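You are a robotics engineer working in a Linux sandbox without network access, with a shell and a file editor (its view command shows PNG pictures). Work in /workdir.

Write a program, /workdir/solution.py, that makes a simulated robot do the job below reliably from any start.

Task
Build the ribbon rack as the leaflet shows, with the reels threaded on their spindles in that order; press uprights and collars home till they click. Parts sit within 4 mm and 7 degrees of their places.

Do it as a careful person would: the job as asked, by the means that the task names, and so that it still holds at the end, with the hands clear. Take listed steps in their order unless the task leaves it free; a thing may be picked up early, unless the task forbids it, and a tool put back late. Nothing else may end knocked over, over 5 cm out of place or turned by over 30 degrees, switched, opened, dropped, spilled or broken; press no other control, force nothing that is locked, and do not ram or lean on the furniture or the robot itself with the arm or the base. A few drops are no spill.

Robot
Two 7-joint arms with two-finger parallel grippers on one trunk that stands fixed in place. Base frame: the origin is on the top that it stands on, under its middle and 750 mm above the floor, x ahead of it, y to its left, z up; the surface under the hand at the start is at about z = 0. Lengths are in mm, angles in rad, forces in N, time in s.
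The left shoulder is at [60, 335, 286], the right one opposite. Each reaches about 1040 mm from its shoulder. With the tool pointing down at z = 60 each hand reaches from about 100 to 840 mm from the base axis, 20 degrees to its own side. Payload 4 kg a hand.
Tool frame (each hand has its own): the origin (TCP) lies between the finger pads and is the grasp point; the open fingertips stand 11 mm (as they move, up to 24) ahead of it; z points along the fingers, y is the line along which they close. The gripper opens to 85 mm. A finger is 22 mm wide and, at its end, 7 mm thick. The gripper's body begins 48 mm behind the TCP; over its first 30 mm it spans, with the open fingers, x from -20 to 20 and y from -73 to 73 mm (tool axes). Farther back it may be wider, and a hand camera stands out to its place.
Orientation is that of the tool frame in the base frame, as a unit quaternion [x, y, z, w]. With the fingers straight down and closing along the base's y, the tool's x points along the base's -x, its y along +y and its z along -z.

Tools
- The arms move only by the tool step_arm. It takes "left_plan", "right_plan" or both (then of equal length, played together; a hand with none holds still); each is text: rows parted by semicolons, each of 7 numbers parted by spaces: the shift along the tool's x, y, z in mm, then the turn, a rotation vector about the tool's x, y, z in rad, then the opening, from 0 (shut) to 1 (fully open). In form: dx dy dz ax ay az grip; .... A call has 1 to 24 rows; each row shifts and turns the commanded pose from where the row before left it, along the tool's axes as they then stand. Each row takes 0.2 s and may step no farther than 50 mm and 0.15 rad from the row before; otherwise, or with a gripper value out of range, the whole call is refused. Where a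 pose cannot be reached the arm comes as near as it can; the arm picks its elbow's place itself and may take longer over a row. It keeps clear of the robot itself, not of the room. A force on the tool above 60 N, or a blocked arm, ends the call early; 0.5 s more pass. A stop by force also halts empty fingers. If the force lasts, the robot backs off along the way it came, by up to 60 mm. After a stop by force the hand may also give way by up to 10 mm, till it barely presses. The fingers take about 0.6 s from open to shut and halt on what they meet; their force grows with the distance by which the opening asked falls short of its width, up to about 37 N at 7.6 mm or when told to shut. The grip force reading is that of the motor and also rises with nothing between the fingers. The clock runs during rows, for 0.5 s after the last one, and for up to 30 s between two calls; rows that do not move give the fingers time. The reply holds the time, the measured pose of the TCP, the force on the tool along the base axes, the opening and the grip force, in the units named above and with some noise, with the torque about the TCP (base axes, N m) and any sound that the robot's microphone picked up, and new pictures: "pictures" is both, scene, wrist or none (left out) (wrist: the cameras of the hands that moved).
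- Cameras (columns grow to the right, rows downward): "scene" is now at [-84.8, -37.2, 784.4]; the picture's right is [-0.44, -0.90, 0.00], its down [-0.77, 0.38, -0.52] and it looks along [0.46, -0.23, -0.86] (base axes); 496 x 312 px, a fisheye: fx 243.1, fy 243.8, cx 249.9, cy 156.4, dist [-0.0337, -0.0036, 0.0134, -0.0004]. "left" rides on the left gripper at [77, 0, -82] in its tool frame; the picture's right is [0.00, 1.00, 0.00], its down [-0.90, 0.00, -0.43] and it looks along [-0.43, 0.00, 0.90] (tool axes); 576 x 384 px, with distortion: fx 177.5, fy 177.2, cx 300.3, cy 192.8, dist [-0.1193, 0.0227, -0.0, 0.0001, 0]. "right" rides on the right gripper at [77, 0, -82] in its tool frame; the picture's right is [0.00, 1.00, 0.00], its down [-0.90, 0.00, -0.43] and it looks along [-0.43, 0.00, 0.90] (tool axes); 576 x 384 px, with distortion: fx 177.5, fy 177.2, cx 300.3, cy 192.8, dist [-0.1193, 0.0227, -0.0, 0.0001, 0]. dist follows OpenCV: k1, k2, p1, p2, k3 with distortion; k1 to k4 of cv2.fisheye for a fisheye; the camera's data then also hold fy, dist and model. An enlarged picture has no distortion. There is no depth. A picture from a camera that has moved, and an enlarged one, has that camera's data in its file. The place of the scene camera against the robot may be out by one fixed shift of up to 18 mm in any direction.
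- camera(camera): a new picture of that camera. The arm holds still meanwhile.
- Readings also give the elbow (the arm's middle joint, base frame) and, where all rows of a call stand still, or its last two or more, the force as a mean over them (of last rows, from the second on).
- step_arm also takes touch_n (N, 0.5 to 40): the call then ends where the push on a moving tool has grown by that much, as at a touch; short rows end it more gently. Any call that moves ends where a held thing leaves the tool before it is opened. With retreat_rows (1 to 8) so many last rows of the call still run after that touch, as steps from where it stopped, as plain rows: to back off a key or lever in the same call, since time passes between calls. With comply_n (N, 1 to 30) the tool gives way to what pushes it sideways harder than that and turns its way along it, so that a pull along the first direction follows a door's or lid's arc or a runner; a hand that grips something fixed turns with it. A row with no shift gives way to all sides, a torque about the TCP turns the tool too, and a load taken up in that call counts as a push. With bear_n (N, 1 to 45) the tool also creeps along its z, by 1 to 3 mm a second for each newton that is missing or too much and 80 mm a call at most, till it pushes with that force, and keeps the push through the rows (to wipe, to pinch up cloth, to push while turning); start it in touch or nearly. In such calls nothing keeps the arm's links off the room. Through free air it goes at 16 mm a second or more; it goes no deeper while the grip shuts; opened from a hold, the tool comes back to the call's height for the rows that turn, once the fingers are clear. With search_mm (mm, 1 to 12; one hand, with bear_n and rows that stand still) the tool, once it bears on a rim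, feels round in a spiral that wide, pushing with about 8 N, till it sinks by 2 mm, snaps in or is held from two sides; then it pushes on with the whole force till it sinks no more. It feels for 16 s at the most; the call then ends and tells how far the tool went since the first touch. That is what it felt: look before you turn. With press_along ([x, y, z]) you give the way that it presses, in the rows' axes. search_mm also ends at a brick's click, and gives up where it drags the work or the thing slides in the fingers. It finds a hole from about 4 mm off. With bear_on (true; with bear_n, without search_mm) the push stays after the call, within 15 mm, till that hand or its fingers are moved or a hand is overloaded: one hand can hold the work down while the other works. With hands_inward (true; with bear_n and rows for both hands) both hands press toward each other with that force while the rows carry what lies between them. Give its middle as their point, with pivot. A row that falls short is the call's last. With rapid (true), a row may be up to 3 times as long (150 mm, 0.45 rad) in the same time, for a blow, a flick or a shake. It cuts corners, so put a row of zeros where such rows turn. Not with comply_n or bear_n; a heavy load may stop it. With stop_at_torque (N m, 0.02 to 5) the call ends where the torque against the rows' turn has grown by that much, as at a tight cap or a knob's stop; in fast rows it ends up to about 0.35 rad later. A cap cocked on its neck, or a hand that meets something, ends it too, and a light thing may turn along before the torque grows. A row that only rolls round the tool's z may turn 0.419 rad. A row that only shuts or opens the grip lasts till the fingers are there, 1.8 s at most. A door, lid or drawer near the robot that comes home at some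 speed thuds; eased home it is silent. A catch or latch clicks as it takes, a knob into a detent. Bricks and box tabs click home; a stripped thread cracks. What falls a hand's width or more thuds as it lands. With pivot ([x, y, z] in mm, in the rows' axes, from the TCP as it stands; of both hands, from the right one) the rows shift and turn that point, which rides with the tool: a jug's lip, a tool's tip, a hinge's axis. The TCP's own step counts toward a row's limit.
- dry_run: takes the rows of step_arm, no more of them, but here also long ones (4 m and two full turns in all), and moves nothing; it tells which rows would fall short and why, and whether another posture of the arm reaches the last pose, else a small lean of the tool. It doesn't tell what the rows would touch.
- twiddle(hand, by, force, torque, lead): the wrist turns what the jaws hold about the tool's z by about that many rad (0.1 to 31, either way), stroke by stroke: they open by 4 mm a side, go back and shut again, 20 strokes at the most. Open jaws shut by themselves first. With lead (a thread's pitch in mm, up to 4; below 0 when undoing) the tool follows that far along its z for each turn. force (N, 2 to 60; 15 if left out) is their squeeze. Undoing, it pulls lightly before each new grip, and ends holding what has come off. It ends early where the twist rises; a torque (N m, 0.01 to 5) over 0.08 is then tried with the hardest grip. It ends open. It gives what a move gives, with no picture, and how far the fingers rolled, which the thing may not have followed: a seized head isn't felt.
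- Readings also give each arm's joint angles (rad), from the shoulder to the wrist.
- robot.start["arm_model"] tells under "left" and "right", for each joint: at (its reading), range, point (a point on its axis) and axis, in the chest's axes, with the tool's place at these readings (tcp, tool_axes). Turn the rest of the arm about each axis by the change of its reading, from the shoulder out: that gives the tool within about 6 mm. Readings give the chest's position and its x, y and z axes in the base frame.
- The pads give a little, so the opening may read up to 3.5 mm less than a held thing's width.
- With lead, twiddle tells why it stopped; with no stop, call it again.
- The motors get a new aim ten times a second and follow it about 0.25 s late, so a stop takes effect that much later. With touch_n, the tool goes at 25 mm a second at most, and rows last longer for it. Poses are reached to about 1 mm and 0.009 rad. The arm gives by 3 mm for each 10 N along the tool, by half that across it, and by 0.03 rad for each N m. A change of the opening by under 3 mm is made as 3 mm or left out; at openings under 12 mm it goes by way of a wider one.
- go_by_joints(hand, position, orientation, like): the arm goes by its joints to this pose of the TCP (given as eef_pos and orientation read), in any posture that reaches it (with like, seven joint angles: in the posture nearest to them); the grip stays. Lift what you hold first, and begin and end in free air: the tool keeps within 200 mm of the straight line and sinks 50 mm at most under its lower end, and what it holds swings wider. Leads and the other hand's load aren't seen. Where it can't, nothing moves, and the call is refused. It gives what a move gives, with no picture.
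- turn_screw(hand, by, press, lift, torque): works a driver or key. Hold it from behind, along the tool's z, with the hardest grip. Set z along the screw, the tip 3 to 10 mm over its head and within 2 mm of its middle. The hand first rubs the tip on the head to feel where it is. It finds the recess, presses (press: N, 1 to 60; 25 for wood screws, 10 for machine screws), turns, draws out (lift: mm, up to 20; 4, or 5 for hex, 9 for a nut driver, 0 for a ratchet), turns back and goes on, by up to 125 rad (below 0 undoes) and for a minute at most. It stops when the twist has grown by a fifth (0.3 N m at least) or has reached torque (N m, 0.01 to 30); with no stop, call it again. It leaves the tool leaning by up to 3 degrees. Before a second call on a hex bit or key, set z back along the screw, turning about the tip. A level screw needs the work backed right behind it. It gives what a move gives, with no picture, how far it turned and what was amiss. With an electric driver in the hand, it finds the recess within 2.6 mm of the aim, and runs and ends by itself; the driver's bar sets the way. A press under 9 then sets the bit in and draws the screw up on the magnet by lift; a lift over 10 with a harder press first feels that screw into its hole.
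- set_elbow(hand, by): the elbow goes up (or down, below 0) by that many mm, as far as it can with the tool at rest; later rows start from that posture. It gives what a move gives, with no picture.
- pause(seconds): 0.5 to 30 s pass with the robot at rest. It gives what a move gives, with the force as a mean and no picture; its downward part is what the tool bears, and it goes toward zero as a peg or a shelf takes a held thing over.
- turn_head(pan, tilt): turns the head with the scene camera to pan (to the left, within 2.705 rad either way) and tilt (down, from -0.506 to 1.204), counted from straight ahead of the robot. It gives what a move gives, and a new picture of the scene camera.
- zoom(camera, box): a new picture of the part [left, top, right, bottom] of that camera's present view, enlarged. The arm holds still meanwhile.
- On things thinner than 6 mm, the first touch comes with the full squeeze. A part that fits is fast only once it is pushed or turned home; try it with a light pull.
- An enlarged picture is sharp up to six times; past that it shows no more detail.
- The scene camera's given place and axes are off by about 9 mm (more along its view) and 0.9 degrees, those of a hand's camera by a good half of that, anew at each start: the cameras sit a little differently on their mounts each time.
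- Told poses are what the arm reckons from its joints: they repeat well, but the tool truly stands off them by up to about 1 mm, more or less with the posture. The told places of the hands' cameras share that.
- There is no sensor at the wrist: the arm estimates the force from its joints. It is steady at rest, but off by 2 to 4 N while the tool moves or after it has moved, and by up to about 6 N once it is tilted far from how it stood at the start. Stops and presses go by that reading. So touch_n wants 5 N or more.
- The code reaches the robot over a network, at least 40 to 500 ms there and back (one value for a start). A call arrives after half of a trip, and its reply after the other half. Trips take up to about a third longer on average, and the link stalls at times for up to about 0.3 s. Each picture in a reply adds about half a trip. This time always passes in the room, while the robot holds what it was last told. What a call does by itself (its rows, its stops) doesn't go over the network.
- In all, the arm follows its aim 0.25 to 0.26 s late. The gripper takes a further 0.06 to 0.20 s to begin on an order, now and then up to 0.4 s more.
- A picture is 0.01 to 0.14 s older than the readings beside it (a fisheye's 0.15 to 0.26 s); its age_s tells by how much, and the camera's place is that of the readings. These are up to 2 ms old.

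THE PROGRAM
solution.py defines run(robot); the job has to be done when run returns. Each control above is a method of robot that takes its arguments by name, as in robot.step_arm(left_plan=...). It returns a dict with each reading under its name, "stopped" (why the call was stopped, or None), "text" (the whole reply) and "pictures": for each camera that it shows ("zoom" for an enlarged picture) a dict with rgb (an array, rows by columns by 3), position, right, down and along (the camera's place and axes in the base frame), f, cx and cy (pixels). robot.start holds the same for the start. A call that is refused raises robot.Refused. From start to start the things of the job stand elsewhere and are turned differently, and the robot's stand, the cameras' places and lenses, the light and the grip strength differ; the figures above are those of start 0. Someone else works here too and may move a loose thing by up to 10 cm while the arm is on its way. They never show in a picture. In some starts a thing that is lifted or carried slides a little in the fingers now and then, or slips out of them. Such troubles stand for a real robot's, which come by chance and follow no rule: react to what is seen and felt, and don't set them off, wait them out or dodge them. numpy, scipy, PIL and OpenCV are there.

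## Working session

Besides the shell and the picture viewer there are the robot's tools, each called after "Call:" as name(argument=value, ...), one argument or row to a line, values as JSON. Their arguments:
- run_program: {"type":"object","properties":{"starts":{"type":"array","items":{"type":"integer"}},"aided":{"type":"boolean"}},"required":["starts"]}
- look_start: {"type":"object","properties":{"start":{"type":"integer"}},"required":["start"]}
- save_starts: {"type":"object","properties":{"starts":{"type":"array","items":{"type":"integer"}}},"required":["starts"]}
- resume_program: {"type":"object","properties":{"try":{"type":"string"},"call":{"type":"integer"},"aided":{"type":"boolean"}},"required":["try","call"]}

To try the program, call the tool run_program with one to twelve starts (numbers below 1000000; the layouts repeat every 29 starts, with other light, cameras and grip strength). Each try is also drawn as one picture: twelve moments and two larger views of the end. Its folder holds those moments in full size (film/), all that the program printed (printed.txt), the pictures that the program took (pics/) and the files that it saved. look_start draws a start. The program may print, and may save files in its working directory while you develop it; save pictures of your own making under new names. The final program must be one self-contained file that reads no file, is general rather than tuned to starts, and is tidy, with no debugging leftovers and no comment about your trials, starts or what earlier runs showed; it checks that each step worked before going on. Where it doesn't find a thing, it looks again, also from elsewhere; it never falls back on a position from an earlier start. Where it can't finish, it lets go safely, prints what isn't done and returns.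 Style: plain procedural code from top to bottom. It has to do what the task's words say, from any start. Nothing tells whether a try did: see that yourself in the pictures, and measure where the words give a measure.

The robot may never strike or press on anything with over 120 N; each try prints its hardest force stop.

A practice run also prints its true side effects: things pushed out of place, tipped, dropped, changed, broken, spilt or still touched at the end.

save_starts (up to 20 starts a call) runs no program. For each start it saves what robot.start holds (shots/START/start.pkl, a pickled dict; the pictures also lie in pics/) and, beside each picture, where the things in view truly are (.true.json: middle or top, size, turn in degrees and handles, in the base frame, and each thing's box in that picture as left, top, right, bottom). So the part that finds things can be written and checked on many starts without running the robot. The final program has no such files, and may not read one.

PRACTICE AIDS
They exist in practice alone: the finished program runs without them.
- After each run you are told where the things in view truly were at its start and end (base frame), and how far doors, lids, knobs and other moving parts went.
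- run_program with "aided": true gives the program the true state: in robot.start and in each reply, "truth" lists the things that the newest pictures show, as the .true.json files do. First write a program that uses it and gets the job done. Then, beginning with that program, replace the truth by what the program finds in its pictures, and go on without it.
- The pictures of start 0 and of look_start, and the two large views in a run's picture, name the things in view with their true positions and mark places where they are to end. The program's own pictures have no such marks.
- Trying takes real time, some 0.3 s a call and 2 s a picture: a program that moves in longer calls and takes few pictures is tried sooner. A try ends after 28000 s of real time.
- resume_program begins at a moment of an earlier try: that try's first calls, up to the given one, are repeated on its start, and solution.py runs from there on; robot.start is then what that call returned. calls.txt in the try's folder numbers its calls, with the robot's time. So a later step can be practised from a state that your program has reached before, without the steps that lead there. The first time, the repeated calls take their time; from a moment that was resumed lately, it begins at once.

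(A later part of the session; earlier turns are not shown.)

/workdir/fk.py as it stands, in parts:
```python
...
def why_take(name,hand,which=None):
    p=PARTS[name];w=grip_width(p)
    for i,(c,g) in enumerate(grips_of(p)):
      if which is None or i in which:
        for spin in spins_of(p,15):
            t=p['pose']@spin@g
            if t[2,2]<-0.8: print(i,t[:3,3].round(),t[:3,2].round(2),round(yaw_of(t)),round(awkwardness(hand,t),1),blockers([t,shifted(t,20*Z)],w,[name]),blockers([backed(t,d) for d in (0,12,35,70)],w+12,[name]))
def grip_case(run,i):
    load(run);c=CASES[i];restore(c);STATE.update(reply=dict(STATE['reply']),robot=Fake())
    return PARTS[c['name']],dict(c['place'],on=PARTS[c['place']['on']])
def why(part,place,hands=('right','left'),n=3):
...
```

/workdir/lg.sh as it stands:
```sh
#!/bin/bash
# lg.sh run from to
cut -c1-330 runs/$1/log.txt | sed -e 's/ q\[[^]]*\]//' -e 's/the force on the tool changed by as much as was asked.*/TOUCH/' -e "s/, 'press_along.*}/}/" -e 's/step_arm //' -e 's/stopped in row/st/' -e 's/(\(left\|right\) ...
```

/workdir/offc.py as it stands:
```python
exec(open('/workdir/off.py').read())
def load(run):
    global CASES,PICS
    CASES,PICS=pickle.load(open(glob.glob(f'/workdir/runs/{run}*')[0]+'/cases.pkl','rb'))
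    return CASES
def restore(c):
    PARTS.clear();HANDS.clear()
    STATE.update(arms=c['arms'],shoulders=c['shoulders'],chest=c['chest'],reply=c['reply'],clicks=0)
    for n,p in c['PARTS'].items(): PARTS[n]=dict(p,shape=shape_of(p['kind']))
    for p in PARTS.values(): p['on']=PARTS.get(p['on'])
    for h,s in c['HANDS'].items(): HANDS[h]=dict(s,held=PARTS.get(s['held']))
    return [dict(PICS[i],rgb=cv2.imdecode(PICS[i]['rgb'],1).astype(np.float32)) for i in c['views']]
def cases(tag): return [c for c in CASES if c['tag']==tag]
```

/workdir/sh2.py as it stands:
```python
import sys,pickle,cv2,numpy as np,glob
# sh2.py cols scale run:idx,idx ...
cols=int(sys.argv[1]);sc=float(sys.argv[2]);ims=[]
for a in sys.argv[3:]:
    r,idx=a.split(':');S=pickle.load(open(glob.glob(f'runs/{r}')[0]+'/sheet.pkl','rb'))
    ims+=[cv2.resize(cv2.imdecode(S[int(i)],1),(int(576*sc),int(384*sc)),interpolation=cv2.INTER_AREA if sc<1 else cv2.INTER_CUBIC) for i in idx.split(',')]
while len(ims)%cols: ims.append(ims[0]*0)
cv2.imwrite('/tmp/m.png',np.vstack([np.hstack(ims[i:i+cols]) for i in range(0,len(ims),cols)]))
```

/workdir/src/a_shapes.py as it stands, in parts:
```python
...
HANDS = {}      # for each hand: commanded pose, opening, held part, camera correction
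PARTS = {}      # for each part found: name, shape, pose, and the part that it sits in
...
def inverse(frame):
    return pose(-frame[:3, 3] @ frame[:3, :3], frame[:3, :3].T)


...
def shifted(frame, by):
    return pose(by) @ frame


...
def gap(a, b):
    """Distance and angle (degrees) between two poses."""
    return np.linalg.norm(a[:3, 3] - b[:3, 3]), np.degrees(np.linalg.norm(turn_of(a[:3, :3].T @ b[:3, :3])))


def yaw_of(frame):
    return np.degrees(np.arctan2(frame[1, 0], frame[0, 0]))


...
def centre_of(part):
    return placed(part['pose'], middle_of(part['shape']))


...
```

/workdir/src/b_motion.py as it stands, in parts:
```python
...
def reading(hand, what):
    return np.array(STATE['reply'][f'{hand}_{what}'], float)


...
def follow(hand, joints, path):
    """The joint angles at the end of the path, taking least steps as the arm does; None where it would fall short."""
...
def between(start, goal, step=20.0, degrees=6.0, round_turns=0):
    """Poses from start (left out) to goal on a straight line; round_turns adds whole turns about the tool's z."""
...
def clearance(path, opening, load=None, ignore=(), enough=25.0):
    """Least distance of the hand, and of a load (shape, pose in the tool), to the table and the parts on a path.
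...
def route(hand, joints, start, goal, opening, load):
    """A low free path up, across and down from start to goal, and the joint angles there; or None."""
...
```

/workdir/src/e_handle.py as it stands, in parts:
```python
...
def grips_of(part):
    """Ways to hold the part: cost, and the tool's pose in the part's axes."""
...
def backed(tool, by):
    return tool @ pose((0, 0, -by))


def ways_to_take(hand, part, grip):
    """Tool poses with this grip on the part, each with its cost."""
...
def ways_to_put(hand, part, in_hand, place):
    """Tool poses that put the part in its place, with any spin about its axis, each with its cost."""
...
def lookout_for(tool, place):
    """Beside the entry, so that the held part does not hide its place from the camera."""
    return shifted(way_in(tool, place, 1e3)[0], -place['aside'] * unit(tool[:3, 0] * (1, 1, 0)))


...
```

```bash
cd /workdir && cat off.py; cat > /tmp/a.py <<'E'
exec(open('/workdir/fk.py').read())
for run,i in (('019_start10',105),('019_start9',85),('019_start2',198),('019_start8',144)):
    p,pl=grip_case(run,i)
    print(run,i,'tray',PARTS['tray']['pose'][:2,3].round(),round(yaw_of(PARTS['tray']['pose'])),'on',pl['on']['name'],(pl['on']['pose']@pl['seat'])[:3,3].round())
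    print({n:centre_of(q).round().astype(int).tolist() for n,q in PARTS.items()})
    why(p,pl)
E
python3 /tmp/a.py
```

```text
"""offline helpers: loads the src pieces"""
import glob,pickle,json,time,sys
for f in sorted(glob.glob('/workdir/src/[a-y]*_*.py')): exec(compile(open(f).read(),f,'exec'))
np.set_printoptions(precision=2,suppress=True,linewidth=160)
def draw(view,parts,sc=1):
    im=np.ascontiguousarray(np.clip(view['rgb'],0,255).astype(np.uint8))
    im=cv2.resize(im,None,fx=sc,fy=sc,interpolation=cv2.INTER_CUBIC)
    for p in parts:
        e=edges_in(view,p,p['pose'])
        for u,v in pixels(view,placed(p['pose'],e[:,:3])):
            cv2.circle(im,(int(((u+.5)*sc-.5)*16),int(((v+.5)*sc-.5)*16)),16,(0,255,0),-1,cv2.LINE_AA,4)
    return im
def sheet(ims,cols,out='/tmp/m.png',sc=1):
    h=max(i.shape[0] for i in ims);w=max(i.shape[1] for i in ims)
    ims=[np.pad(i,((0,h-i.shape[0]),(0,w-i.shape[1]),(0,0))) for i in ims]
    while len(ims)%cols: ims.append(ims[0]*0)
    M=np.vstack([np.hstack(ims[i:i+cols]) for i in range(0,len(ims),cols)])
    if sc!=1: M=cv2.resize(M,None,fx=sc,fy=sc,interpolation=cv2.INTER_AREA if sc<1 else cv2.INTER_CUBIC)
    cv2.imwrite(out,M[...,::-1])
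019_start10 105 tray [ 539. -310.] 90 on tray [ 479. -275.    9.]
{'tray': [539, -310, 14], 'mat': [538, 210, 4], 'leaflet': [239, -39, 132], 'purple': [372, 271, 13], 'teal': [471, 214, 20], 'pink': [540, 296, 20], 'white': [703, -74, 13], 'bar': [644, -395, 13], 'collar 2': [697, -372, 5], 'rack': [532, -56, 66], 'spindle 2': [575, -441, 19], 'upper roll': [480, -54, 116]}
spindle 2 [ 575. -441.   19.] [ 0.   -1.   -0.09]
r 0 [-13.   0.  59.] 55 1 20 ['nnnnnn']
r 2 [-16.   0.  61.] 55 3 20 ['nnnnnn', 'nnnnnn', 'nnnnnn']
r 6 [-18.   0.  63.] 55 5 20 ['nnnnnn', 'nnnnnn', 'nnnnnn']
r 4 [16.  0. 61.] 55 2 22 ['nnnnnn', 'nnnnnn']
r 8 [18.  0. 63.] 55 4 21 ['nnnnnn', 'nnnnnn', 'nnnnnn']
r 3 [-15.   0.  55.] 72 1 7 ['nnnnnn']
r 5 [-18.   0.  56.] 72 4 6 ['nnnnnn', 'nnnnnn', 'nnnnnn']
r 9 [-21.   0.  57.] 72 7 6 ['nnnnnn', 'nnnnnn', 'nnnnnn']
r 4 [15.  0. 55.] 72 2 16 ['nnnnnn', 'nnnnnn']
r 6 [18.  0. 56.] 72 4 16 ['nnnnnn', 'nnnnnn', 'nnnnnn']
r 10 [21.  0. 57.] 72 6 16 ['nnnnnn', 'nnnnnn', 'nnnnnn']
r 1 [-13.   0.  84.] 55 5 20 ['nnnnnn', 'nnnnnn', 'nnnnnn']
r 3 [-16.   0.  86.] 55 7 20 ['nnnnnn', 'nnnnnn', 'nnnnnn']
r 7 [-18.   0.  88.] 55 9 20 ['nnnnnn', 'nnnnnn', 'nnnnnn']
r 3 [13.  0. 84.] 55 6 24 ['nnnnnn', 'nnnnnn', 'nnnnnn']
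r 5 [16.  0. 86.] 55 8 23 ['nnnnnn', 'nnnnnn', 'nnnnnn']
r 9 [18.  0. 88.] 55 9 23 ['nnnnnn', 'nnnnnn', 'nnnnnn']
r 4 [-15.   0.  80.] 72 5 15 ['nnnnnn', 'nnnnnn', 'nnnnnn']
r 6 [-18.   0.  81.] 72 7 15 ['nnnnnn', 'nnnnnn', 'nnnnnn']
r 10 [-21.   0.  82.] 72 9 15 ['nnnnnn', 'nnnnnn', 'nnnnnn']
r 5 [15.  0. 80.] 72 4 17 ['nnnnnn', 'nnnnnn', 'nnnnnn']
r 7 [18.  0. 81.] 72 8 17 ['nnnnnn', 'nnnnnn', 'nnnnnn']
r 11 [21.  0. 82.] 72 9 17 ['nnnnnn', 'nnnnnn', 'nnnnnn']
r 4 [-13.   0. 114.] 55 3 21 ['nnnnnn', 'nnnnnn', 'nnnnnn']
r 6 [-16.   0. 116.] 55 5 21 ['nnnnnn', 'nnnnnn', 'nnnnnn']
r 10 [-18.   0. 118.] 55 7 21 ['nnnnnn', 'nnnnnn', 'nnnnnn']
r 6 [ 13.   0. 114.] 55 2 24 ['nnnnnn', 'nnnnnn']
r 8 [ 16.   0. 116.] 55 4 24 ['nnnnnn', 'nnnnnn', 'nnnnnn']
r 12 [ 18.   0. 118.] 55 7 24 ['nnnnnn', 'nnnnnn', 'nnnnnn']
r 7 [-15.   0. 110.] 72 5 18 ['nnnnnn', 'nnnnnn', 'nnnnnn']
r 9 [-18.   0. 111.] 72 7 17 ['nnnnnn', 'nnnnnn', 'nnnnnn']
r 13 [-21.   0. 112.] 72 8 17 ['nnnnnn', 'nnnnnn', 'nnnnnn']
r 8 [ 15.   0. 110.] 72 4 20 ['nnnnnn', 'nnnnnn', 'nnnnnn']
r 10 [ 18.   0. 111.] 72 6 17 ['nnnnnn', 'nnnnnn', 'nnnnnn']
r 14 [ 21.   0. 112.] 72 9 17 ['nnnnnn', 'nnnnnn', 'nnnnnn']
019_start9 85 tray [ 539. -365.] 87 on tray [ 480. -327.    9.]
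{'tray': [539, -365, 14], 'mat': [540, 161, 4], 'leaflet': [231, -80, 130], 'pink': [527, 184, 20], 'teal': [608, 162, 20], 'purple': [389, 72, 17], 'white': [689, -58, 13], 'spindle 1': [697, -368, 19], 'bar': [652, -447, 14], 'collar 2': [574, -272, 13], 'rack': [512, -104, 66], 'upper roll': [461, -113, 115]}
spindle 1 [ 697. -368.   19.] [ 0.98  0.04 -0.2 ]
019_start2 198 tray [ 543. -313.] 91 on rack [538. -58.  50.]
{'tray': [543, -312, 14], 'mat': [538, 209, 4], 'leaflet': [226, -61, 132], 'bar': [636, -389, 17], 'rack': [479, -56, 66], 'upper roll': [428, -56, 116], 'lower roll': [490, -57, 68]}
bar [ 636. -389.   17.] [-0.46  0.89 -0.01]
r 0 [18.  0.  0.] 90 4 12 ['YYYYYY', 'YYYYYY', 'YYYYYY']
r 2 [20.  0.  0.] 90 8 12 ['YYYYYY', 'YYYYYY', 'YYYYYY']
r 5 [21.  0.  0.] 90 8 12 ['YYYYYY', 'YYYYYY', 'YYYYYY']
r 3 [ 18.   0. -22.] 90 2 11 ['YYYYYY', 'YYYnYY']
r 5 [ 20.   0. -22.] 90 4 11 ['YYYYnY', 'YYYYnY', 'YYYYnY']
r 8 [ 21.   0. -22.] 90 4 11 ['YYYYYY', 'YYYYYY', 'YYYYYY']
r 3 [18.  0. 22.] 90 2 11 ['YYYYYY', 'YYYYYY']
r 5 [20.  0. 22.] 90 4 11 ['YYYYnY', 'YYYYnY', 'YYYYnY']
r 8 [21.  0. 22.] 90 4 11 ['YYYYYY', 'YYYYYY', 'YYYYYY']
r 6 [ 18.   0. -40.] 90 4 12 ['YYnYYn', 'YYnYYn', 'YYnYYn']
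r 8 [ 20.   0. -40.] 90 8 12 ['YYYYYY', 'YYYYYY', 'YYnYYY']
r 11 [ 21.   0. -40.] 90 8 11 ['YYYYYY', 'YYYYYY', 'YYYYYY']
r 12 [ 19.   0. -51.] 120 1 0 ['']
r 12 [19.  0. 51.] 60 1 0 ['']
r 6 [18.  0. 40.] 90 4 12 ['YYnYYn', 'YYnYYn', 'YYnYYn']
r 8 [20.  0. 40.] 90 8 12 ['YYYYYY', 'YYYYYY', 'YYnYYY']
r 11 [21.  0. 40.] 90 8 11 ['YYYYYY', 'YYYYYY', 'YYYYYY']
019_start8 144 tray [ 541. -309.] 91 on rack [616. -68. 119.]
{'tray': [541, -309, 14], 'mat': [541, 211, 4], 'leaflet': [231, -68, 130], 'teal': [548, 199, 21], 'purple': [399, 91, 18], 'pink': [541, 296, 21], 'white': [707, -91, 9], 'spindle 1': [594, -389, 15], 'bar': [442, -457, 13], 'collar 2': [691, -396, 11], 'rack': [530, -42, 66], 'upper roll': [355, -256, 28]}
upper roll [ 355. -256.   28.] [-0.05  1.   -0.02]
r 3 [12.  0. 76.] 72 2 35 ['YYYYYY', 'YYYYYY']
r 4 [11.  0. 78.] 60 1 32 ['noroute']
r 2 [10.  0. 73.] 85 2 35 ['YYYYYY', 'YYYYYY']
r 5 [13.  0. 73.] 85 2 35 ['YYYYYY', 'YYYYYY']
r 6 [10.  0. 80.] 52 1 30 ['noroute']
r 5 [12.  0. 86.] 72 2 34 ['YYYYYY', 'YYYYYY']
r 6 [11.  0. 88.] 60 1 31 ['noroute']
r 4 [10.  0. 83.] 85 2 35 ['YYYYYY', 'YYYYYY']
r 7 [13.  0. 83.] 85 2 35 ['YYYYYY', 'YYYYYY']
r 7 [12.  0. 98.] 72 2 32 ['nofollow', 'YYYYYY']
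r 8 [ 11.   0. 100.] 60 1 29 ['noroute']
r 6 [10.  0. 95.] 85 1 35 ['YYYYYY']
r 9 [13.  0. 95.] 85 2 35 ['YYYYYY', 'YYYYYY']
l 3 [12.  0. 76.] 72 2 22 ['YYYYYY', 'YYYYYY']
l 4 [11.  0. 78.] 60 1 21 ['nofollow']
l 2 [10.  0. 73.] 85 2 20 ['YYnnnY', 'YYYYYY']
l 5 [13.  0. 73.] 85 2 20 ['YYnnnY', 'YYYYYY']
l 6 [10.  0. 80.] 52 1 20 ['noroute']
l 5 [12.  0. 86.] 72 2 21 ['YYYYYY', 'YYYYYY']
l 6 [11.  0. 88.] 60 1 20 ['nofollow']
l 4 [10.  0. 83.] 85 2 21 ['YYYYYY', 'YYYYYY']
l 7 [13.  0. 83.] 85 2 21 ['YYYYYY', 'YYYYYY']
l 7 [12.  0. 98.] 72 2 19 ['nofollow', 'YYYYYY']
l 8 [ 11.   0. 100.] 60 1 18 ['nofollow']
l 6 [10.  0. 95.] 85 1 21 ['YYYYYY']
l 9 [13.  0. 95.] 85 2 21 ['YYYYYY', 'YYYYYY']
```

```bash
cd /workdir && grep -n "TROUBLE\|grip case\|stock" runs/019_start2/log.txt | cut -c1-260 | tail -32; echo; grep -n "TROUBLE\|grip case\|stock" runs/019_start8/log.txt | cut -c1-200 | tail -32
```

```text
542:[473 t1057.3] grip case 157 purple left pitch 27 z 12 cpu 0.7
564:[494 t1108.8] grip case 162 pink left pitch 27 z 13 cpu 0.3
584:[513 t1151.1] grip case 167 white left pitch 27 z 13 cpu 0.2
604:[532 t1186.6] grip case 172 teal left pitch 27 z 13 cpu 0.3
623:[550 t1224.4] grip case 177 collar 2 right pitch 0 z 21 cpu 0.2
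652:[578 t1275.3] grip case 181 lower roll left pitch 60 z 77 cpu 7.6
674:[599 t1329.2] TROUBLE the lower roll does not sit right
693:[619 t1365.0] stock 192 LOST [] {'bar': ([636.0, -389.0, 17.0], 91), 'upper roll': ([428.0, -56.0, 116.0], 90), 'lower roll': ([488.0, -58.0, 66.0], 89)}
694:[619 t1365.0] grip case 193 lower roll left pitch 60 z 78 cpu 5.7
715:[639 t1409.3] grip case 198 bar right pitch 90 z 0 cpu 2.2
723:[646 t1427.2] grip case 200 bar right pitch 90 z 40 cpu 1.3
728:[650 t1433.2] TROUBLE there is no way to get the bar to its place
729:[650 t1433.2] TROUBLE the bar cannot be taken
745:[668 t1462.0] stock 208 LOST [] {'bar': ([640.0, -392.0, 7.0], 91), 'upper roll': ([428.0, -56.0, 116.0], 90), 'lower roll': ([490.0, -57.0, 68.0], 89)}
746:[668 t1462.0] TROUBLE there is no way to get the bar to its place
747:[668 t1462.0] TROUBLE the bar cannot be taken
764:[687 t1499.2] stock 215 LOST [] {'bar': ([635.0, -391.0, 13.0], 91), 'upper roll': ([428.0, -56.0, 116.0], 90), 'lower roll': ([490.0, -57.0, 68.0], 89)}
765:[687 t1499.2] grip case 216 bar right pitch 90 z -22 cpu 1.4
771:[692 t1514.8] TROUBLE there is no way to get the bar to its place
772:[692 t1514.8] TROUBLE the bar cannot be taken
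788:[710 t1543.3] stock 224 LOST [] {'bar': ([638.0, -388.0, 8.0], 93), 'upper roll': ([428.0, -56.0, 116.0], 90), 'lower roll': ([490.0, -57.0, 68.0], 89)}
789:[710 t1543.3] TROUBLE there is no way to get the bar to its place
790:[710 t1543.3] TROUBLE the bar cannot be taken
802:[724 t1564.1] stock 231 LOST [] {'bar': ([638.0, -388.0, 8.0], 93), 'upper roll': ([428.0, -56.0, 116.0], 90), 'lower roll': ([490.0, -57.0, 68.0], 89)}
803:[724 t1564.1] TROUBLE there is no way to get the bar to its place
804:[724 t1564.1] TROUBLE the bar cannot be taken
819:[741 t1588.7] stock 238 LOST [] {'bar': ([638.0, -388.0, 8.0], 93), 'upper roll': ([428.0, -56.0, 116.0], 90), 'lower roll': ([490.0, -57.0, 68.0], 89)}
820:[741 t1588.7] TROUBLE there is no way to get the bar to its place
821:[741 t1588.7] TROUBLE the bar cannot be taken
836:[758 t1623.4] stock 245 LOST [] {'bar': ([638.0, -388.0, 8.0], 93), 'upper roll': ([428.0, -56.0, 116.0], 90), 'lower roll': ([490.0, -57.0, 68.0], 89)}
837:[758 t1623.4] TROUBLE there is no way to get the bar to its place
838:[758 t1623.4] TROUBLE the bar cannot be taken

167:[142 t340.0] grip case 46 spindle 2 right pitch 55 z 59 cpu 2.4
191:[165 t388.3] grip case 51 red left pitch 27 z 14 cpu 0.8
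214:[187 t445.1] grip case 56 orange left pitch 27 z 16 cpu 0.4
236:[208 t492.4] grip case 61 yellow left pitch 27 z 16 cpu 0.3
256:[227 t533.0] grip case 66 green left pitch 27 z 16 cpu 0.3
277:[247 t574.7] grip case 71 blue left pitch 27 z 16 cpu 0.3
298:[267 t615.1] grip case 76 collar 1 right pitch 0 z 21 cpu 1.0
307:[275 t636.9] grip case 78 collar 1 right pitch 0 z 21 cpu 0.4
333:[300 t680.3] grip case 82 upper roll right pitch 72 z 75 cpu 1.2
344:[310 t702.4] TROUBLE the rack is not where it was
376:[335 t747.3] stock 100 LOST [] {'teal': ([548.0, 199.0, 21.0], 0), 'purple': ([399.0, 91.0, 18.0], 12), 'pink': ([541.0, 296.0, 21.0], 0), 'white': ([706.0, -96.0, 13.0], 0), 'spindle 1': ([594.0,
377:[335 t747.3] grip case 101 upper roll right pitch 72 z 75 cpu 1.2
389:[346 t777.0] TROUBLE the upper roll slipped out
469:[397 t898.9] stock 129 LOST ['upper roll'] {'teal': ([548.0, 199.0, 21.0], 0), 'purple': ([399.0, 91.0, 18.0], 12), 'pink': ([541.0, 296.0, 21.0], 0), 'white': ([706.0, -96.0, 13.0], 0), 'spindle 
470:[397 t898.9] TROUBLE the upper roll is not to be seen
509:[428 t975.6] stock 143 LOST [] {'teal': ([548.0, 199.0, 21.0], 0), 'purple': ([399.0, 91.0, 18.0], 12), 'pink': ([541.0, 296.0, 21.0], 0), 'white': ([707.0, -91.0, 9.0], 2), 'spindle 1': ([594.0, 
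510:[428 t975.6] grip case 144 upper roll right pitch 85 z 73 cpu 1.0
517:[434 t993.3] TROUBLE there is no way to get the upper roll to its place
518:[434 t993.3] grip case 147 teal right pitch 27 z 12 cpu 0.1
531:[446 t1025.2] TROUBLE there is no way to get the upper roll to its place
554:[464 t1055.4] stock 162 LOST [] {'teal': ([526.0, 111.0, 21.0], 0), 'purple': ([399.0, 91.0, 18.0], 12), 'pink': ([541.0, 296.0, 21.0], 0), 'white': ([707.0, -91.0, 9.0], 2), 'spindle 1': ([594.0,
555:[464 t1055.4] TROUBLE there is no way to get the upper roll to its place
556:[464 t1055.4] grip case 164 teal right pitch 27 z 12 cpu 0.2
573:[480 t1102.7] TROUBLE there is no way to get the upper roll to its place
595:[497 t1133.4] stock 179 LOST [] {'teal': ([551.0, -190.0, 20.0], 0), 'purple': ([399.0, 91.0, 18.0], 12), 'pink': ([541.0, 296.0, 21.0], 0), 'white': ([707.0, -91.0, 9.0], 2), 'spindle 1': ([594.0
596:[497 t1133.4] TROUBLE there is no way to get the upper roll to its place
597:[497 t1133.4] grip case 181 teal right pitch 27 z 12 cpu 0.2
611:[510 t1167.8] TROUBLE there is no way to get the upper roll to its place
636:[530 t1214.2] stock 196 LOST [] {'teal': ([552.0, -214.0, 20.0], 0), 'purple': ([399.0, 91.0, 18.0], 12), 'pink': ([541.0, 296.0, 21.0], 0), 'white': ([707.0, -91.0, 9.0], 2), 'spindle 1': ([594.0
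637:[530 t1214.2] TROUBLE there is no way to get the upper roll to its place
638:[530 t1214.2] grip case 198 teal right pitch 27 z 12 cpu 0.2
653:[544 t1251.4] TROUBLE there is no way to get the upper roll to its place
```

```bash
cd /workdir && cat > /tmp/a.py <<'E'
exec(open('/workdir/fk.py').read())
p,pl=grip_case('019_start10',105)
hand='right'
c,g=grips_of(p)[12]
T=ways_to_take(hand,p,g);P=ways_to_put(hand,p,inverse(g),pl)
take=T[0][1]
f=route(hand,reading(hand,'joint angles'),HANDS[hand]['aim'],backed(take,70),22,None)
q=follow(hand,f[1],between(backed(take,70),take)+between(take,shifted(take,30*Z)))
print(take,q)
p['hand']=hand
load_=(p['shape'],inverse(g))
for c,put in P:
    st=shifted(take,30*Z);goal=lookout_for(put,pl)
    r=route(hand,q,st,goal,10,load_)
    print(round(c,1),put[:3,2].round(2),put[:3,0].round(2),round(gap(take,put)[1]),[len(between(st,goal,1e3,10,k)) for k in (0,1,-1)],clearance([st],10,load_),clearance([goal],10,load_),r is not None)
E
python3 /tmp/a.py
```

```text
[[  -0.      1.      0.    574.87]
 [   0.77    0.      0.64 -451.29]
 [   0.64    0.     -0.77   31.39]
 [   0.      0.      0.      1.  ]] [-0.94  1.23 -0.89  1.2   0.2   1.24  1.87]
3.4 [ 0.79  0.21 -0.57] [-0.55 -0.15 -0.82] 131 [14, 25, 49] 25.0 25.0 False
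3.4 [ 0.82  0.   -0.57] [-0.57 -0.   -0.82] 123 [13, 26, 48] 25.0 25.0 False
3.4 [ 0.71  0.41 -0.57] [-0.5  -0.29 -0.82] 140 [15, 23, 50] 25.0 25.0 False
3.4 [ 0.79 -0.21 -0.57] [-0.55  0.15 -0.82] 115 [13, 28, 47] 25.0 25.0 False
3.4 [ 0.58  0.58 -0.57] [-0.41 -0.41 -0.82] 150 [16, 22, 51] 25.0 25.0 False
3.4 [ 0.71 -0.41 -0.57] [-0.5   0.29 -0.82] 108 [12, 30, 45] 25.0 25.0 False
3.4 [ 0.41  0.71 -0.57] [-0.29 -0.5  -0.82] 160 [17, 21, 52] 25.0 25.0 True
3.4 [ 0.58 -0.58 -0.57] [-0.41  0.41 -0.82] 103 [11, 31, 44] 25.0 25.0 True
3.4 [ 0.21  0.79 -0.57] [-0.15 -0.55 -0.82] 170 [18, 20, 53] 25.0 25.0 True
3.4 [ 0.41 -0.71 -0.57] [-0.29  0.5  -0.82] 98 [11, 33, 42] 25.0 12.9420371594248 True
3.4 [-0.    0.82 -0.57] [ 0.   -0.57 -0.82] 180 [19, 19, 55] 25.0 25.0 True
3.4 [-0.21  0.79 -0.57] [ 0.15 -0.55 -0.82] 170 [18, 54, 20] 25.0 25.0 True
3.4 [-0.41  0.71 -0.57] [ 0.29 -0.5  -0.82] 160 [17, 53, 21] 25.0 25.0 True
3.4 [-0.58  0.58 -0.57] [ 0.41 -0.41 -0.82] 150 [16, 51, 22] 25.0 25.0 True
3.4 [-0.71  0.41 -0.57] [ 0.5  -0.29 -0.82] 141 [15, 50, 23] 25.0 25.0 True
3.4 [-0.58 -0.58 -0.57] [ 0.4   0.41 -0.82] 103 [11, 44, 31] 25.0 25.0 True
4.6 [-0.79  0.21 -0.57] [ 0.55 -0.15 -0.82] 131 [14, 49, 25] 25.0 25.0 False
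4.8 [-0.71 -0.41 -0.57] [ 0.5   0.29 -0.82] 108 [12, 45, 30] 25.0 25.0 False
6.5 [-0.82 -0.   -0.57] [ 0.57  0.   -0.82] 123 [13, 48, 26] 25.0 25.0 False
6.5 [-0.79 -0.21 -0.57] [ 0.55  0.15 -0.82] 115 [13, 47, 28] 25.0 25.0 False
```

```bash
cd /workdir && ./lg.sh 019_start8 428 434 | cut -c1-250; ./lg.sh 019_start2 639 650 | cut -c1-250; cat > /tmp/a.py <<'E'
exec(open('/workdir/fk.py').read())
for run,i in (('019_start8',146),('019_start9',85)):
    p,pl=grip_case(run,i)
    why(p,pl)
    for h in ('right',): why_take(p['name'],h,[0,2,5,14] )
E
python3 /tmp/a.py | head -70
```

```text
[428 t975.6] fit 128 k141 c428 rest upper roll 0.87 d[-0.2  0.1 -1.7] r[ 1.5  0.1 -1.9] at [ 358.3 -329.1   26.8]
[428 t975.6] fit 129 k142 c428 close upper roll 0.92 d[  15.2 -148.    -5.2] r[   0.1   -1.8 -179.9] at [ 358.3 -329.1   26.8]
[428 t975.6] colour [37.2 57.5 81.2]
[428 t975.6] fit 130 k142 c428 close upper roll 0.84 d[  15.2 -148.    -5.2] r[   0.1   -1.8 -179.9] at [ 358.3 -329.1   26.8]
[428 t975.6] colour [47.4 50.6 58.2]
[428 t975.6] close upper roll True 2
[428 t975.6] stock 143 LOST [] {'teal': ([548.0, 199.0, 21.0], 0), 'purple': ([399.0, 91.0, 18.0], 12), 'pink': ([541.0, 296.0, 21.0], 0), 'white': ([707.0, -91.0, 9.0], 2), 'spindle 1': ([594.0, -389.0, 15.0], 92), 'bar': ([442.0, -457.0, 13.0], 87)
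[428 t975.6] grip case 144 upper roll right pitch 85 z 73 cpu 1.0
  429 left 14r  t983.0 p[405.9, 206.4, 275.4] e[-0.   0.5  0.2] F[1.6, -1.2, 1.0] w85.1 
  430 left 13r  t986.6 p[439.7, 560.9, 344.8] e[-0.3  0.9 -0.2] F[1.2, -0.4, -0.2] w85.1 
  431 go_by_joints left 1r  t987.7 p[439.9, 560.4, 345.4] e[-0.1  0.4  0.4] F[1.0, -0.1, 0.5] w85.1 
  432 right 3r  t989.4 p[439.7, -559.4, 344.6] e[-0.3  0.6 -0.4] F[-1.0, 0.3, 1.4] w66.5 
  433 right 15r  t993.3 p[392.9, -247.4, 100.9] e[-0.1  0.3 -0.2] F[-0.5, 1.9, 1.0] w66.5 
[434 t993.3] fit 131 k145 c434 rest upper roll 0.94 d[-0.7 -0.1 -5.6] r[0.7 0.  0.3] at [ 357.9 -330.5   24.2]
[434 t993.3] TROUBLE there is no way to get the upper roll to its place
[434 t993.3] grip case 147 teal right pitch 27 z 12 cpu 0.1
[639 t1409.3] fit 164 k197 c639 rest lower roll 0.90 d[-0.8 -0.6 -1.9] r[ 0.5 -0.  -0.1] at [ 486.8 -131.3   67.3]
[639 t1409.3] grip case 198 bar right pitch 90 z 0 cpu 2.2
  640 left 13r  t1415.6 p[484.1, 265.4, 231.8] e[-1.4 -0.7  1. ] F[0.4, -2.0, -2.7] w58.9 
  641 left 13r  t1419.0 p[438.7, 559.5, 345.6] e[-1.3 -0.5  0.6] F[-0.6, -2.7, -1.8] w58.9 
  642 left 1r  t1419.9 p[439.5, 559.1, 345.4] e[-0.5 -0.9  0.4] F[-0.9, -2.7, -2.0] w58.9 
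  643 go_by_joints left 1r  t1421.1 p[440.3, 560.4, 345.2] e[0.3 0.4 0.2] F[-2.4, -1.9, -1.2] w58.9 
  644 right 3r  t1423.0 p[440.3, -559.5, 345.0] e[0.3 0.5 0. ] F[-0.8, -0.1, -0.5] w20.5 
  645 right 13r  t1427.2 p[640.5, -386.3, 107.0] e[-0.3 -0.5  0.3] F[-2.3, 0.4, -1.4] w20.5 
[646 t1427.2] fit 165 k199 c646 rest bar 0.73 d[ 2.4  0.5 -4.5] r[1.6 0.8 0.2] at [ 638.  -388.9   12.4]
[646 t1427.2] grip case 200 bar right pitch 90 z 40 cpu 1.3
  647 right 3r  t1431.1 p[640.8, -386.6, 105.9] e[ 0.  -0.8 -0.8] F[-2.3, 0.6, -1.2] w20.5 
  648 right 2r  t1432.3 p[613.9, -359.4, 103.8] e[-0.7 -1.1 -0.7] F[-0.9, -0.6, 1.0] w20.5 
  649 right 1r  t1433.2 p[615.6, -358.1, 104.7] e[1.  0.2 0.2] F[-1.0, -1.1, 0.3] w20.5 
[650 t1433.2] fit 166 k201 c650 rest bar 0.83 d[ 2.4 -2.6 -5.5] r[-1.8 -0.9 -0.4] at [ 640.4 -391.5    6.9]
[650 t1433.2] TROUBLE there is no way to get the bar to its place
[650 t1433.2] TROUBLE the bar cannot be taken
upper roll [ 354. -256.   24.] [-0.06  1.   -0.01]
0 [ 349. -256.   32.] [ 0.49 -0.29 -0.82] 84 1.7 {'tray': -19.6, 'mat': -19.6, 'leaflet': -19.6, 'teal': -19.6, 'purple': -19.6, 'pink': -19.6, 'white': -19.6, 'spindle 1': -19.6, 'bar': -19.6, 'collar 2': -19.6, 'rack': -19.6} {'tray': -22.4, 'mat': -22.4, 'leaflet': -22.4, 'teal': -22.4, 'purple': -22.4, 'pink': -22.4, 'white': -22.4, 'spindle 1': -22.4, 'bar': -22.4, 'collar 2': -22.4, 'rack': -22.4}
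0 [ 351. -256.   33.] [ 0.26 -0.3  -0.92] 89 1.2 {'leaflet': -19.7} {'leaflet': -24.9}
0 [ 354. -255.   33.] [ 0.02 -0.32 -0.95] 93 0.9 {'leaflet': -6.7} {'leaflet': -10.8}
0 [ 356. -255.   33.] [-0.23 -0.33 -0.92] 98 1.2 {'leaflet': -3.2} {'leaflet': -5.6}
0 [ 358. -255.   32.] [-0.46 -0.34 -0.82] 103 1.7 {'tray': -19.6, 'mat': -19.6, 'leaflet': -19.6, 'teal': -19.6, 'purple': -19.6, 'pink': -19.6, 'white': -19.6, 'spindle 1': -19.6, 'bar': -19.6, 'collar 2': -19.6, 'rack': -19.6} {'tray': -22.4, 'mat': -22.4, 'leaflet': -22.4, 'teal': -22.4, 'purple': -22.4, 'pink': -22.4, 'white': -22.4, 'spindle 1': -22.4, 'bar': -22.4, 'collar 2': -22.4, 'rack': -22.4}
2 [ 351. -254.   32.] [ 0.25 -0.49 -0.83] 85 1.7 {'tray': 3.8, 'mat': 3.8, 'leaflet': -21.7, 'teal': 3.8, 'purple': 3.8, 'pink': 3.8, 'white': 3.8, 'spindle 1': 3.8, 'bar': 3.8, 'collar 2': 3.8, 'rack': 3.8} {'tray': 6.9, 'mat': 6.9, 'leaflet': -26.9, 'teal': 6.9, 'purple': 6.9, 'pink': 6.9, 'white': 6.9, 'spindle 1': 6.9, 'bar': 6.9, 'collar 2': 6.9, 'rack': 6.9}
2 [ 353. -254.   32.] [ 0.03 -0.51 -0.86] 93 1.5 {'leaflet': -9.5} {'leaflet': -13.6}
2 [ 356. -253.   32.] [-0.19 -0.52 -0.83] 102 1.7 {'tray': 3.8, 'mat': 3.8, 'leaflet': -4.0, 'teal': 3.8, 'purple': 3.8, 'pink': 3.8, 'white': 3.8, 'spindle 1': 3.8, 'bar': 3.8, 'collar 2': 3.8, 'rack': 3.8} {'tray': 6.9, 'mat': 6.9, 'leaflet': -6.6, 'teal': 6.9, 'purple': 6.9, 'pink': 6.9, 'white': 6.9, 'spindle 1': 6.9, 'bar': 6.9, 'collar 2': 6.9, 'rack': 6.9}
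5 [ 347. -258.   35.] [ 0.5  -0.07 -0.86] 91 1.5 {'tray': -2.5, 'mat': -2.5, 'leaflet': -2.5, 'teal': -2.5, 'purple': -2.5, 'pink': -2.5, 'white': -2.5, 'spindle 1': -2.5, 'bar': -2.5, 'collar 2': -2.5, 'rack': -2.5} {'tray': -4.8, 'mat': -4.8, 'leaflet': -4.8, 'teal': -4.8, 'purple': -4.8, 'pink': -4.8, 'white': -4.8, 'spindle 1': -4.8, 'bar': -4.8, 'collar 2': -4.8, 'rack': -4.8}
5 [ 350. -258.   36.] [ 0.26 -0.08 -0.96] 92 0.8 {'leaflet': -17.3} {'leaflet': -22.4}
5 [ 354. -257.   36.] [ 0.01 -0.1  -1.  ] 93 0.3 {'leaflet': -4.2} {'leaflet': -8.3}
5 [ 357. -257.   36.] [-0.25 -0.11 -0.96] 95 0.8 {'leaflet': 0.2} {'leaflet': -2.1}
5 [ 360. -257.   35.] [-0.49 -0.12 -0.86] 96 1.5 {'tray': -2.5, 'mat': -2.5, 'leaflet': -2.5, 'teal': -2.5, 'purple': -2.5, 'pink': -2.5, 'white': -2.5, 'spindle 1': -2.5, 'bar': -2.5, 'collar 2': -2.5, 'rack': -2.5} {'tray': -4.8, 'mat': -4.8, 'leaflet': -4.8, 'teal': -4.8, 'purple': -4.8, 'pink': -4.8, 'white': -4.8, 'spindle 1': -4.8, 'bar': -4.8, 'collar 2': -4.8, 'rack': -4.8}
14 [ 348. -248.   32.] [ 0.5  -0.07 -0.86] 91 1.5 {'tray': -13.1, 'mat': -13.1, 'leaflet': -13.1, 'teal': -13.1, 'purple': -13.1, 'pink': -13.1, 'white': -13.1, 'spindle 1': -13.1, 'bar': -13.1, 'collar 2': -13.1, 'rack': -13.1} {'tray': -15.5, 'mat': -15.5, 'leaflet': -15.5, 'teal': -15.5, 'purple': -15.5, 'pink': -15.5, 'white': -15.5, 'spindle 1': -15.5, 'bar': -15.5, 'collar 2': -15.5, 'rack': -15.5}
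14 [ 351. -248.   33.] [ 0.26 -0.08 -0.96] 92 0.8 {'leaflet': -18.2} {'leaflet': -23.3}
14 [ 353. -248.   33.] [ 0.01 -0.1  -1.  ] 93 0.3 {'leaflet': -5.9} {'leaflet': -9.9}
14 [ 356. -248.   33.] [-0.25 -0.11 -0.96] 95 0.8 {'leaflet': -2.0} {'leaflet': -4.3}
14 [ 358. -247.   32.] [-0.49 -0.12 -0.86] 96 1.5 {'tray': -13.1, 'mat': -13.1, 'leaflet': -13.1, 'teal': -13.1, 'purple': -13.1, 'pink': -13.1, 'white': -13.1, 'spindle 1': -13.1, 'bar': -13.1, 'collar 2': -13.1, 'rack': -13.1} {'tray': -15.5, 'mat': -15.5, 'leaflet': -15.5, 'teal': -15.5, 'purple': -15.5, 'pink': -15.5, 'white': -15.5, 'spindle 1': -15.5, 'bar': -15.5, 'collar 2': -15.5, 'rack': -15.5}
spindle 1 [ 697. -368.   19.] [ 0.98  0.04 -0.2 ]
```

```bash
cd /workdir && python3 sh2.py 2 1 019_start2:165,166; grep -h "rest bar\|rest spindle" runs/019_start*/log.txt | grep -v "c[0-9][0-9] " | awk '{print}' | cut -c1-130 | awk '$8=="bar" || ($NF+0)>12' | head -70
```

```text
[156 t311.4] fit 56 k61 c156 rest spindle 1 0.93 d[ 1.2 -0.7 -2. ] r[ 0.7 -0.8  0.1] at [ 546.2 -261.1   25.2]
[156 t311.4] fit 57 k62 c156 rest bar 0.72 d[ 0.7 -4.6 -5.4] r[-1.1 -0.2  0.1] at [ 594.5 -325.3   15.5]
[182 t367.2] fit 74 k82 c182 rest spindle 1 0.91 d[ 0.3  0.3 -2.5] r[ 0.8 -0.9  0.1] at [ 545.3 -260.1   24.6]
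[182 t367.2] fit 75 k83 c182 rest bar 0.52 d[ 1.4 -3.4 -4.3] r[-0.5 -0.1 -0.1] at [ 595.3 -324.1   16.5]
[182 t367.2] fit 76 k84 c182 rest bar 0.79 d[ 2.2 -2.4 -2.9] r[0.5 0.1 0.5] at [ 596.1 -323.    18. ]
[206 t417.3] fit 93 k104 c206 rest spindle 1 0.94 d[ 2.5 -1.3 -6. ] r[ 1.1 -1.4  0.3] at [ 547.5 -261.7   21.1]
[206 t417.3] fit 94 k105 c206 rest bar 0.81 d[-0.6 -4.6 -4.3] r[-0.7 -0.2  0.6] at [ 593.3 -325.3   16.6]
[230 t467.7] fit 112 k126 c230 rest spindle 1 0.97 d[ 0.2 -0.7 -2.3] r[ 0.9 -1.   0.1] at [ 545.2 -261.    24.9]
[230 t467.7] fit 113 k127 c230 rest bar 0.73 d[-0.6 -3.6 -1. ] r[-1.8 -0.3  0.4] at [ 593.3 -324.2   19.8]
[252 t513.0] fit 131 k148 c252 rest spindle 1 0.97 d[ 2.1  0.3 -6.3] r[ 1.1 -1.3  0.1] at [ 547.1 -260.1   20.8]
[252 t513.0] fit 132 k149 c252 rest bar 0.72 d[-3.2 -6.6  3.5] r[-1.8 -0.4 -0.1] at [ 590.6 -327.3   24.3]
[279 t570.4] fit 149 k169 c279 rest spindle 1 0.93 d[ 0.3  0.  -2.3] r[ 0.8 -0.9  0.1] at [ 545.2 -260.4   24.8]
[279 t570.4] fit 150 k170 c279 rest bar 0.70 d[ 1.9  2.7 -5.9] r[1.4 0.3 2.1] at [ 592.5 -324.5   18.4]
[161 t343.5] fit 54 k59 c161 rest spindle 2 0.26 d[ 8.8  6.8 -3.7] r[0.  0.1 2.6] at [ 438.  -182.2   25.6]
[161 t343.5] fit 55 k60 c161 rest spindle 2 0.18 d[ 9.5  2.8 -3.9] r[-0.1 -0.3  1.7] at [ 438.7 -186.3   25.4]
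[161 t343.5] fit 56 k61 c161 rest spindle 2 0.23 d[ 9.8 -8.9  3.9] r[-0.1 -0.4 -0. ] at [ 439.  -198.    33.2]
[161 t343.5] fit 57 k62 c161 rest bar 0.69 d[-1.1 -0.1 -0.7] r[-0.   0.   0.8] at [ 642.8 -395.3   12.5]
[167 t367.7] fit 61 k66 c167 rest spindle 2 0.81 d[-0. -0.  0.] r[0. 0. 0.] at [ 407.9 -232.9   21.2]
[170 t377.0] fit 64 k70 c170 rest spindle 2 0.93 d[ 0.8 -0.4  0.7] r[ 0.2 -0.   0.1] at [ 408.7 -233.2   21.4]
[355 t846.5] fit 99 k116 c355 rest bar 0.82 d[ 1.3 -1.6 -4.8] r[-1.2 -0.5 -0.2] at [ 645.2 -396.7    8.3]
[355 t846.5] fit 102 k119 c355 rest spindle 2 0.81 d[-0.1  1.4 -3.2] r[ 2.7  0.  -0.2] at [ 573.9 -364.7   21.8]
[360 t887.8] fit 103 k123 c360 rest spindle 2 0.91 d[ 0.3 -0.   1.3] r[ 4.   0.  -0.3] at [ 574.3 -366.1   26.3]
[363 t891.3] fit 104 k125 c363 rest spindle 2 0.85 d[0.1 0.  0.8] r[ 0.7  0.  -0. ] at [ 574.3 -366.1   27.1]
[388 t964.2] fit 111 k134 c388 rest bar 0.92 d[-1.4 -0.1 -1.5] r[-0.2 -0.1  0.9] at [ 642.5 -395.3   11.7]
[388 t964.2] fit 114 k137 c388 rest spindle 2 0.95 d[ 1.9  0.3 -4.3] r[ 2.6 -0.  -0.4] at [ 575.3 -366.    21.2]
[393 t1005.3] fit 115 k141 c393 rest spindle 2 0.88 d[-0.3 -0.8  1.2] r[ 4.1 -0.   0.2] at [ 573.1 -367.    26.7]
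[396 t1009.0] fit 116 k143 c396 rest spindle 2 0.87 d[ 0.3 -0.3  1. ] r[ 0.6 -0.   0. ] at [ 573.3 -367.4   27.6]
[423 t1088.1] fit 123 k152 c423 rest bar 0.75 d[-2.3 -1.1 -0.9] r[-0.4 -0.2 -0.3] at [ 641.5 -396.3   12.3]
[423 t1088.1] fit 126 k155 c423 rest spindle 2 0.96 d[ 0.3 -1.3 -2.9] r[ 2.1  0.  -0.1] at [ 574.4 -367.8   22.4]
[429 t1129.8] fit 127 k159 c429 rest spindle 2 0.87 d[-0.  -1.5  1.4] r[ 3.4 -0.   0.2] at [ 574.  -368.    26.7]
[455 t1207.5] fit 134 k168 c455 rest bar 0.70 d[-1.5 -0.1 -0.5] r[-0.1 -0.   0.8] at [ 642.4 -395.2   12.7]
[455 t1207.5] fit 137 k171 c455 rest spindle 2 0.90 d[-0.5 -0.1  1.2] r[ 1.9  0.  -0.7] at [ 574.2 -365.    26.6]
[461 t1249.5] fit 138 k175 c461 rest spindle 2 0.90 d[-0.1 -0.3  1.8] r[4.8 0.  0.1] at [ 574.7 -365.2   27.2]
[464 t1253.1] fit 139 k177 c464 rest spindle 2 0.88 d[ 0.  -0.2  0.5] r[ 0.6  0.  -0. ] at [ 574.7 -365.5   27.7]
[494 t1347.9] fit 146 k186 c494 rest bar 0.77 d[ 1.  -1.5 -4.8] r[-1.3 -0.6 -0.3] at [ 644.9 -396.7    8.3]
[494 t1347.9] fit 149 k189 c494 rest spindle 2 0.80 d[-0.6  0.9 -2.5] r[ 3.2 -0.   0.4] at [ 573.1 -365.6   22.8]
[500 t1390.5] fit 150 k193 c500 rest spindle 2 0.90 d[-0.1 -0.9  2.2] r[4.6 0.  0.1] at [ 573.6 -367.4   27.5]
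[503 t1393.9] fit 151 k195 c503 rest spindle 2 0.89 d[0.2 0.2 0.2] r[0.6 0.  0. ] at [ 573.7 -367.2   27.6]
[528 t1467.4] fit 158 k204 c528 rest bar 0.89 d[-1.2 -0.1 -1.5] r[-0.1 -0.1  1. ] at [ 642.7 -395.3   11.6]
[528 t1467.4] fit 161 k207 c528 rest spindle 2 0.94 d[ 1.8  0.  -3.6] r[ 2.3  0.  -0.5] at [ 574.7 -366.2   21.9]
[533 t1508.5] fit 162 k211 c533 rest spindle 2 0.84 d[-0.2  0.4 -0.7] r[0.7 0.  0.1] at [ 572.7 -365.8   24.8]
[457 t919.9] fit 102 k121 c457 rest bar 0.88 d[-0.2  0.2 -1.7] r[-0.1 -0.4 -0. ] at [ 607.7 -446.7   10.8]
[480 t952.0] fit 106 k126 c480 rest bar 0.57 d[ 8.3 -4.2  3.9] r[-0.8 -0.  -0.3] at [591.5 -65.4  54.1]
[480 t952.0] fit 107 k127 c480 rest bar 0.46 d[ 3.5 -6.6  0.3] r[-1.3 -0.  -0. ] at [586.7 -67.8  50.5]
[488 t977.9] fit 108 k128 c488 rest bar 0.81 d[-0.1  0.   0. ] r[-0. -0. -0.] at [ 605.6 -461.5    8.4]
[492 t987.0] fit 111 k132 c492 rest bar 0.91 d[-0.1 -0.2 -2.5] r[-0.1 -1.5  0.1] at [ 605.8 -461.9    5.3]
[518 t1030.0] fit 115 k137 c518 rest bar 0.50 d[6.5 3.2 3.8] r[0.3 0.  0.3] at [589.7 -57.9  54. ]
[518 t1030.0] fit 116 k138 c518 rest bar 0.55 d[6.3 2.9 3.6] r[0.4 0.  0.3] at [589.6 -58.3  53.8]
[518 t1030.0] fit 117 k139 c518 rest bar 0.49 d[ 6.9  0.8 -4.3] r[-0.4 -0.  -2.1] at [590.1 -60.4  45.9]
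[527 t1058.0] fit 118 k140 c527 rest bar 0.80 d[ 0.1  2.7 -0.4] r[ 0.1  1.  -0.4] at [ 605.1 -464.     4.2]
[530 t1065.6] fit 121 k144 c530 rest bar 0.91 d[ 1.1 -3.1 -4.1] r[-0.1 -1.7  0.3] at [ 605.2 -465.4    4.2]
[533 t1069.7] fit 122 k146 c533 rest bar 0.95 d[-1.1 -0.6  2.4] r[ 0.1  1.  -0.1] at [ 604.1 -466.     6.6]
[547 t1096.5] fit 125 k149 c547 rest bar 0.80 d[0.7 0.2 0.8] r[ 1.9  0.  -0.4] at [583.2 -61.8  50.7]
[153 t300.1] fit 55 k60 c153 rest bar 0.83 d[-0.7 -1.2 -3.8] r[ 0.2 -0.3 -0.2] at [ 650.4 -384.1   10.1]
[180 t350.2] fit 72 k80 c180 rest spindle 1 0.93 d[ 0.9 -2.6 -1. ] r[ 0.1 -0.2  1.1] at [ 365.9 -509.9   13.8]
[180 t350.2] fit 73 k81 c180 rest bar 0.68 d[ 1.1 -0.7 -1.8] r[ 0.6 -0.7  0. ] at [ 652.2 -383.7   12.1]
[205 t400.7] fit 91 k102 c205 rest bar 0.76 d[-0.1 -1.5 -0.9] r[ 0.5 -0.5 -0.2] at [ 651.  -384.4   12.9]
[230 t448.5] fit 109 k123 c230 rest bar 0.67 d[ 2.5 -2.5 -3.7] r[ 0.7 -0.8  1.6] at [ 653.6 -385.4   10.1]
[254 t489.9] fit 127 k144 c254 rest bar 0.74 d[-2.8 -0.9 -0. ] r[-0.5  0.5 -0.5] at [ 648.3 -383.8   13.8]
[319 t609.8] fit 151 k172 c319 rest bar 0.71 d[ 2.7 -1.3 -4.7] r[ 1.  -1.2  1.2] at [ 653.8 -384.3    9.2]
[360 t676.4] fit 171 k195 c360 rest bar 0.75 d[-1.2 -3.  -1. ] r[ 0.2 -0.2 -0.2] at [ 649.9 -386.    12.8]
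[397 t738.0] fit 191 k218 c397 rest bar 0.67 d[-1.9 -1.6  0.6] r[-0.2  0.3 -1.7] at [ 649.2 -384.6   14.4]
[433 t799.0] fit 211 k241 c433 rest bar 0.77 d[-2.6 -0.1  0.1] r[-0.8  0.9 -1.2] at [ 648.5 -383.1   13.9]
[472 t868.8] fit 231 k264 c472 rest bar 0.71 d[ 0.7 -0.9 -1.4] r[ 0.6 -0.6  0.1] at [ 651.8 -383.9   12.5]
[514 t935.4] fit 251 k287 c514 rest bar 0.79 d[ 2.3 -2.1 -4.1] r[ 0.9 -1.   0.1] at [ 653.4 -385.1    9.7]
[283 t612.2] fit 64 k77 c283 rest spindle 2 0.26 d[-7.9  6.2  0.2] r[-0.9  1.   0.8] at [ 591.6 -162.3   17.9]
[306 t648.0] fit 67 k81 c306 rest spindle 2 0.21 d[-4.2  3.  -4.4] r[-0.2  0.1 -3.1] at [ 595.4 -165.4   13.4]
[306 t648.0] fit 68 k82 c306 rest spindle 2 0.21 d[-3.4  8.8  4.5] r[-0.2  0.2 -3.1] at [ 596.2 -159.6   22.2]
[306 t648.0] fit 69 k83 c306 rest spindle 2 0.40 d[-6.6 -2.2 -3.4] r[ 0.2 -0.3 -3.2] at [ 593.  -170.7   14.4]
[306 t648.0] fit 74 k88 c306 rest bar 0.67 d[ 1.1  2.  -4.8] r[-0.1 -0.   0.1] at [ 636.7 -387.5   12.1]
```

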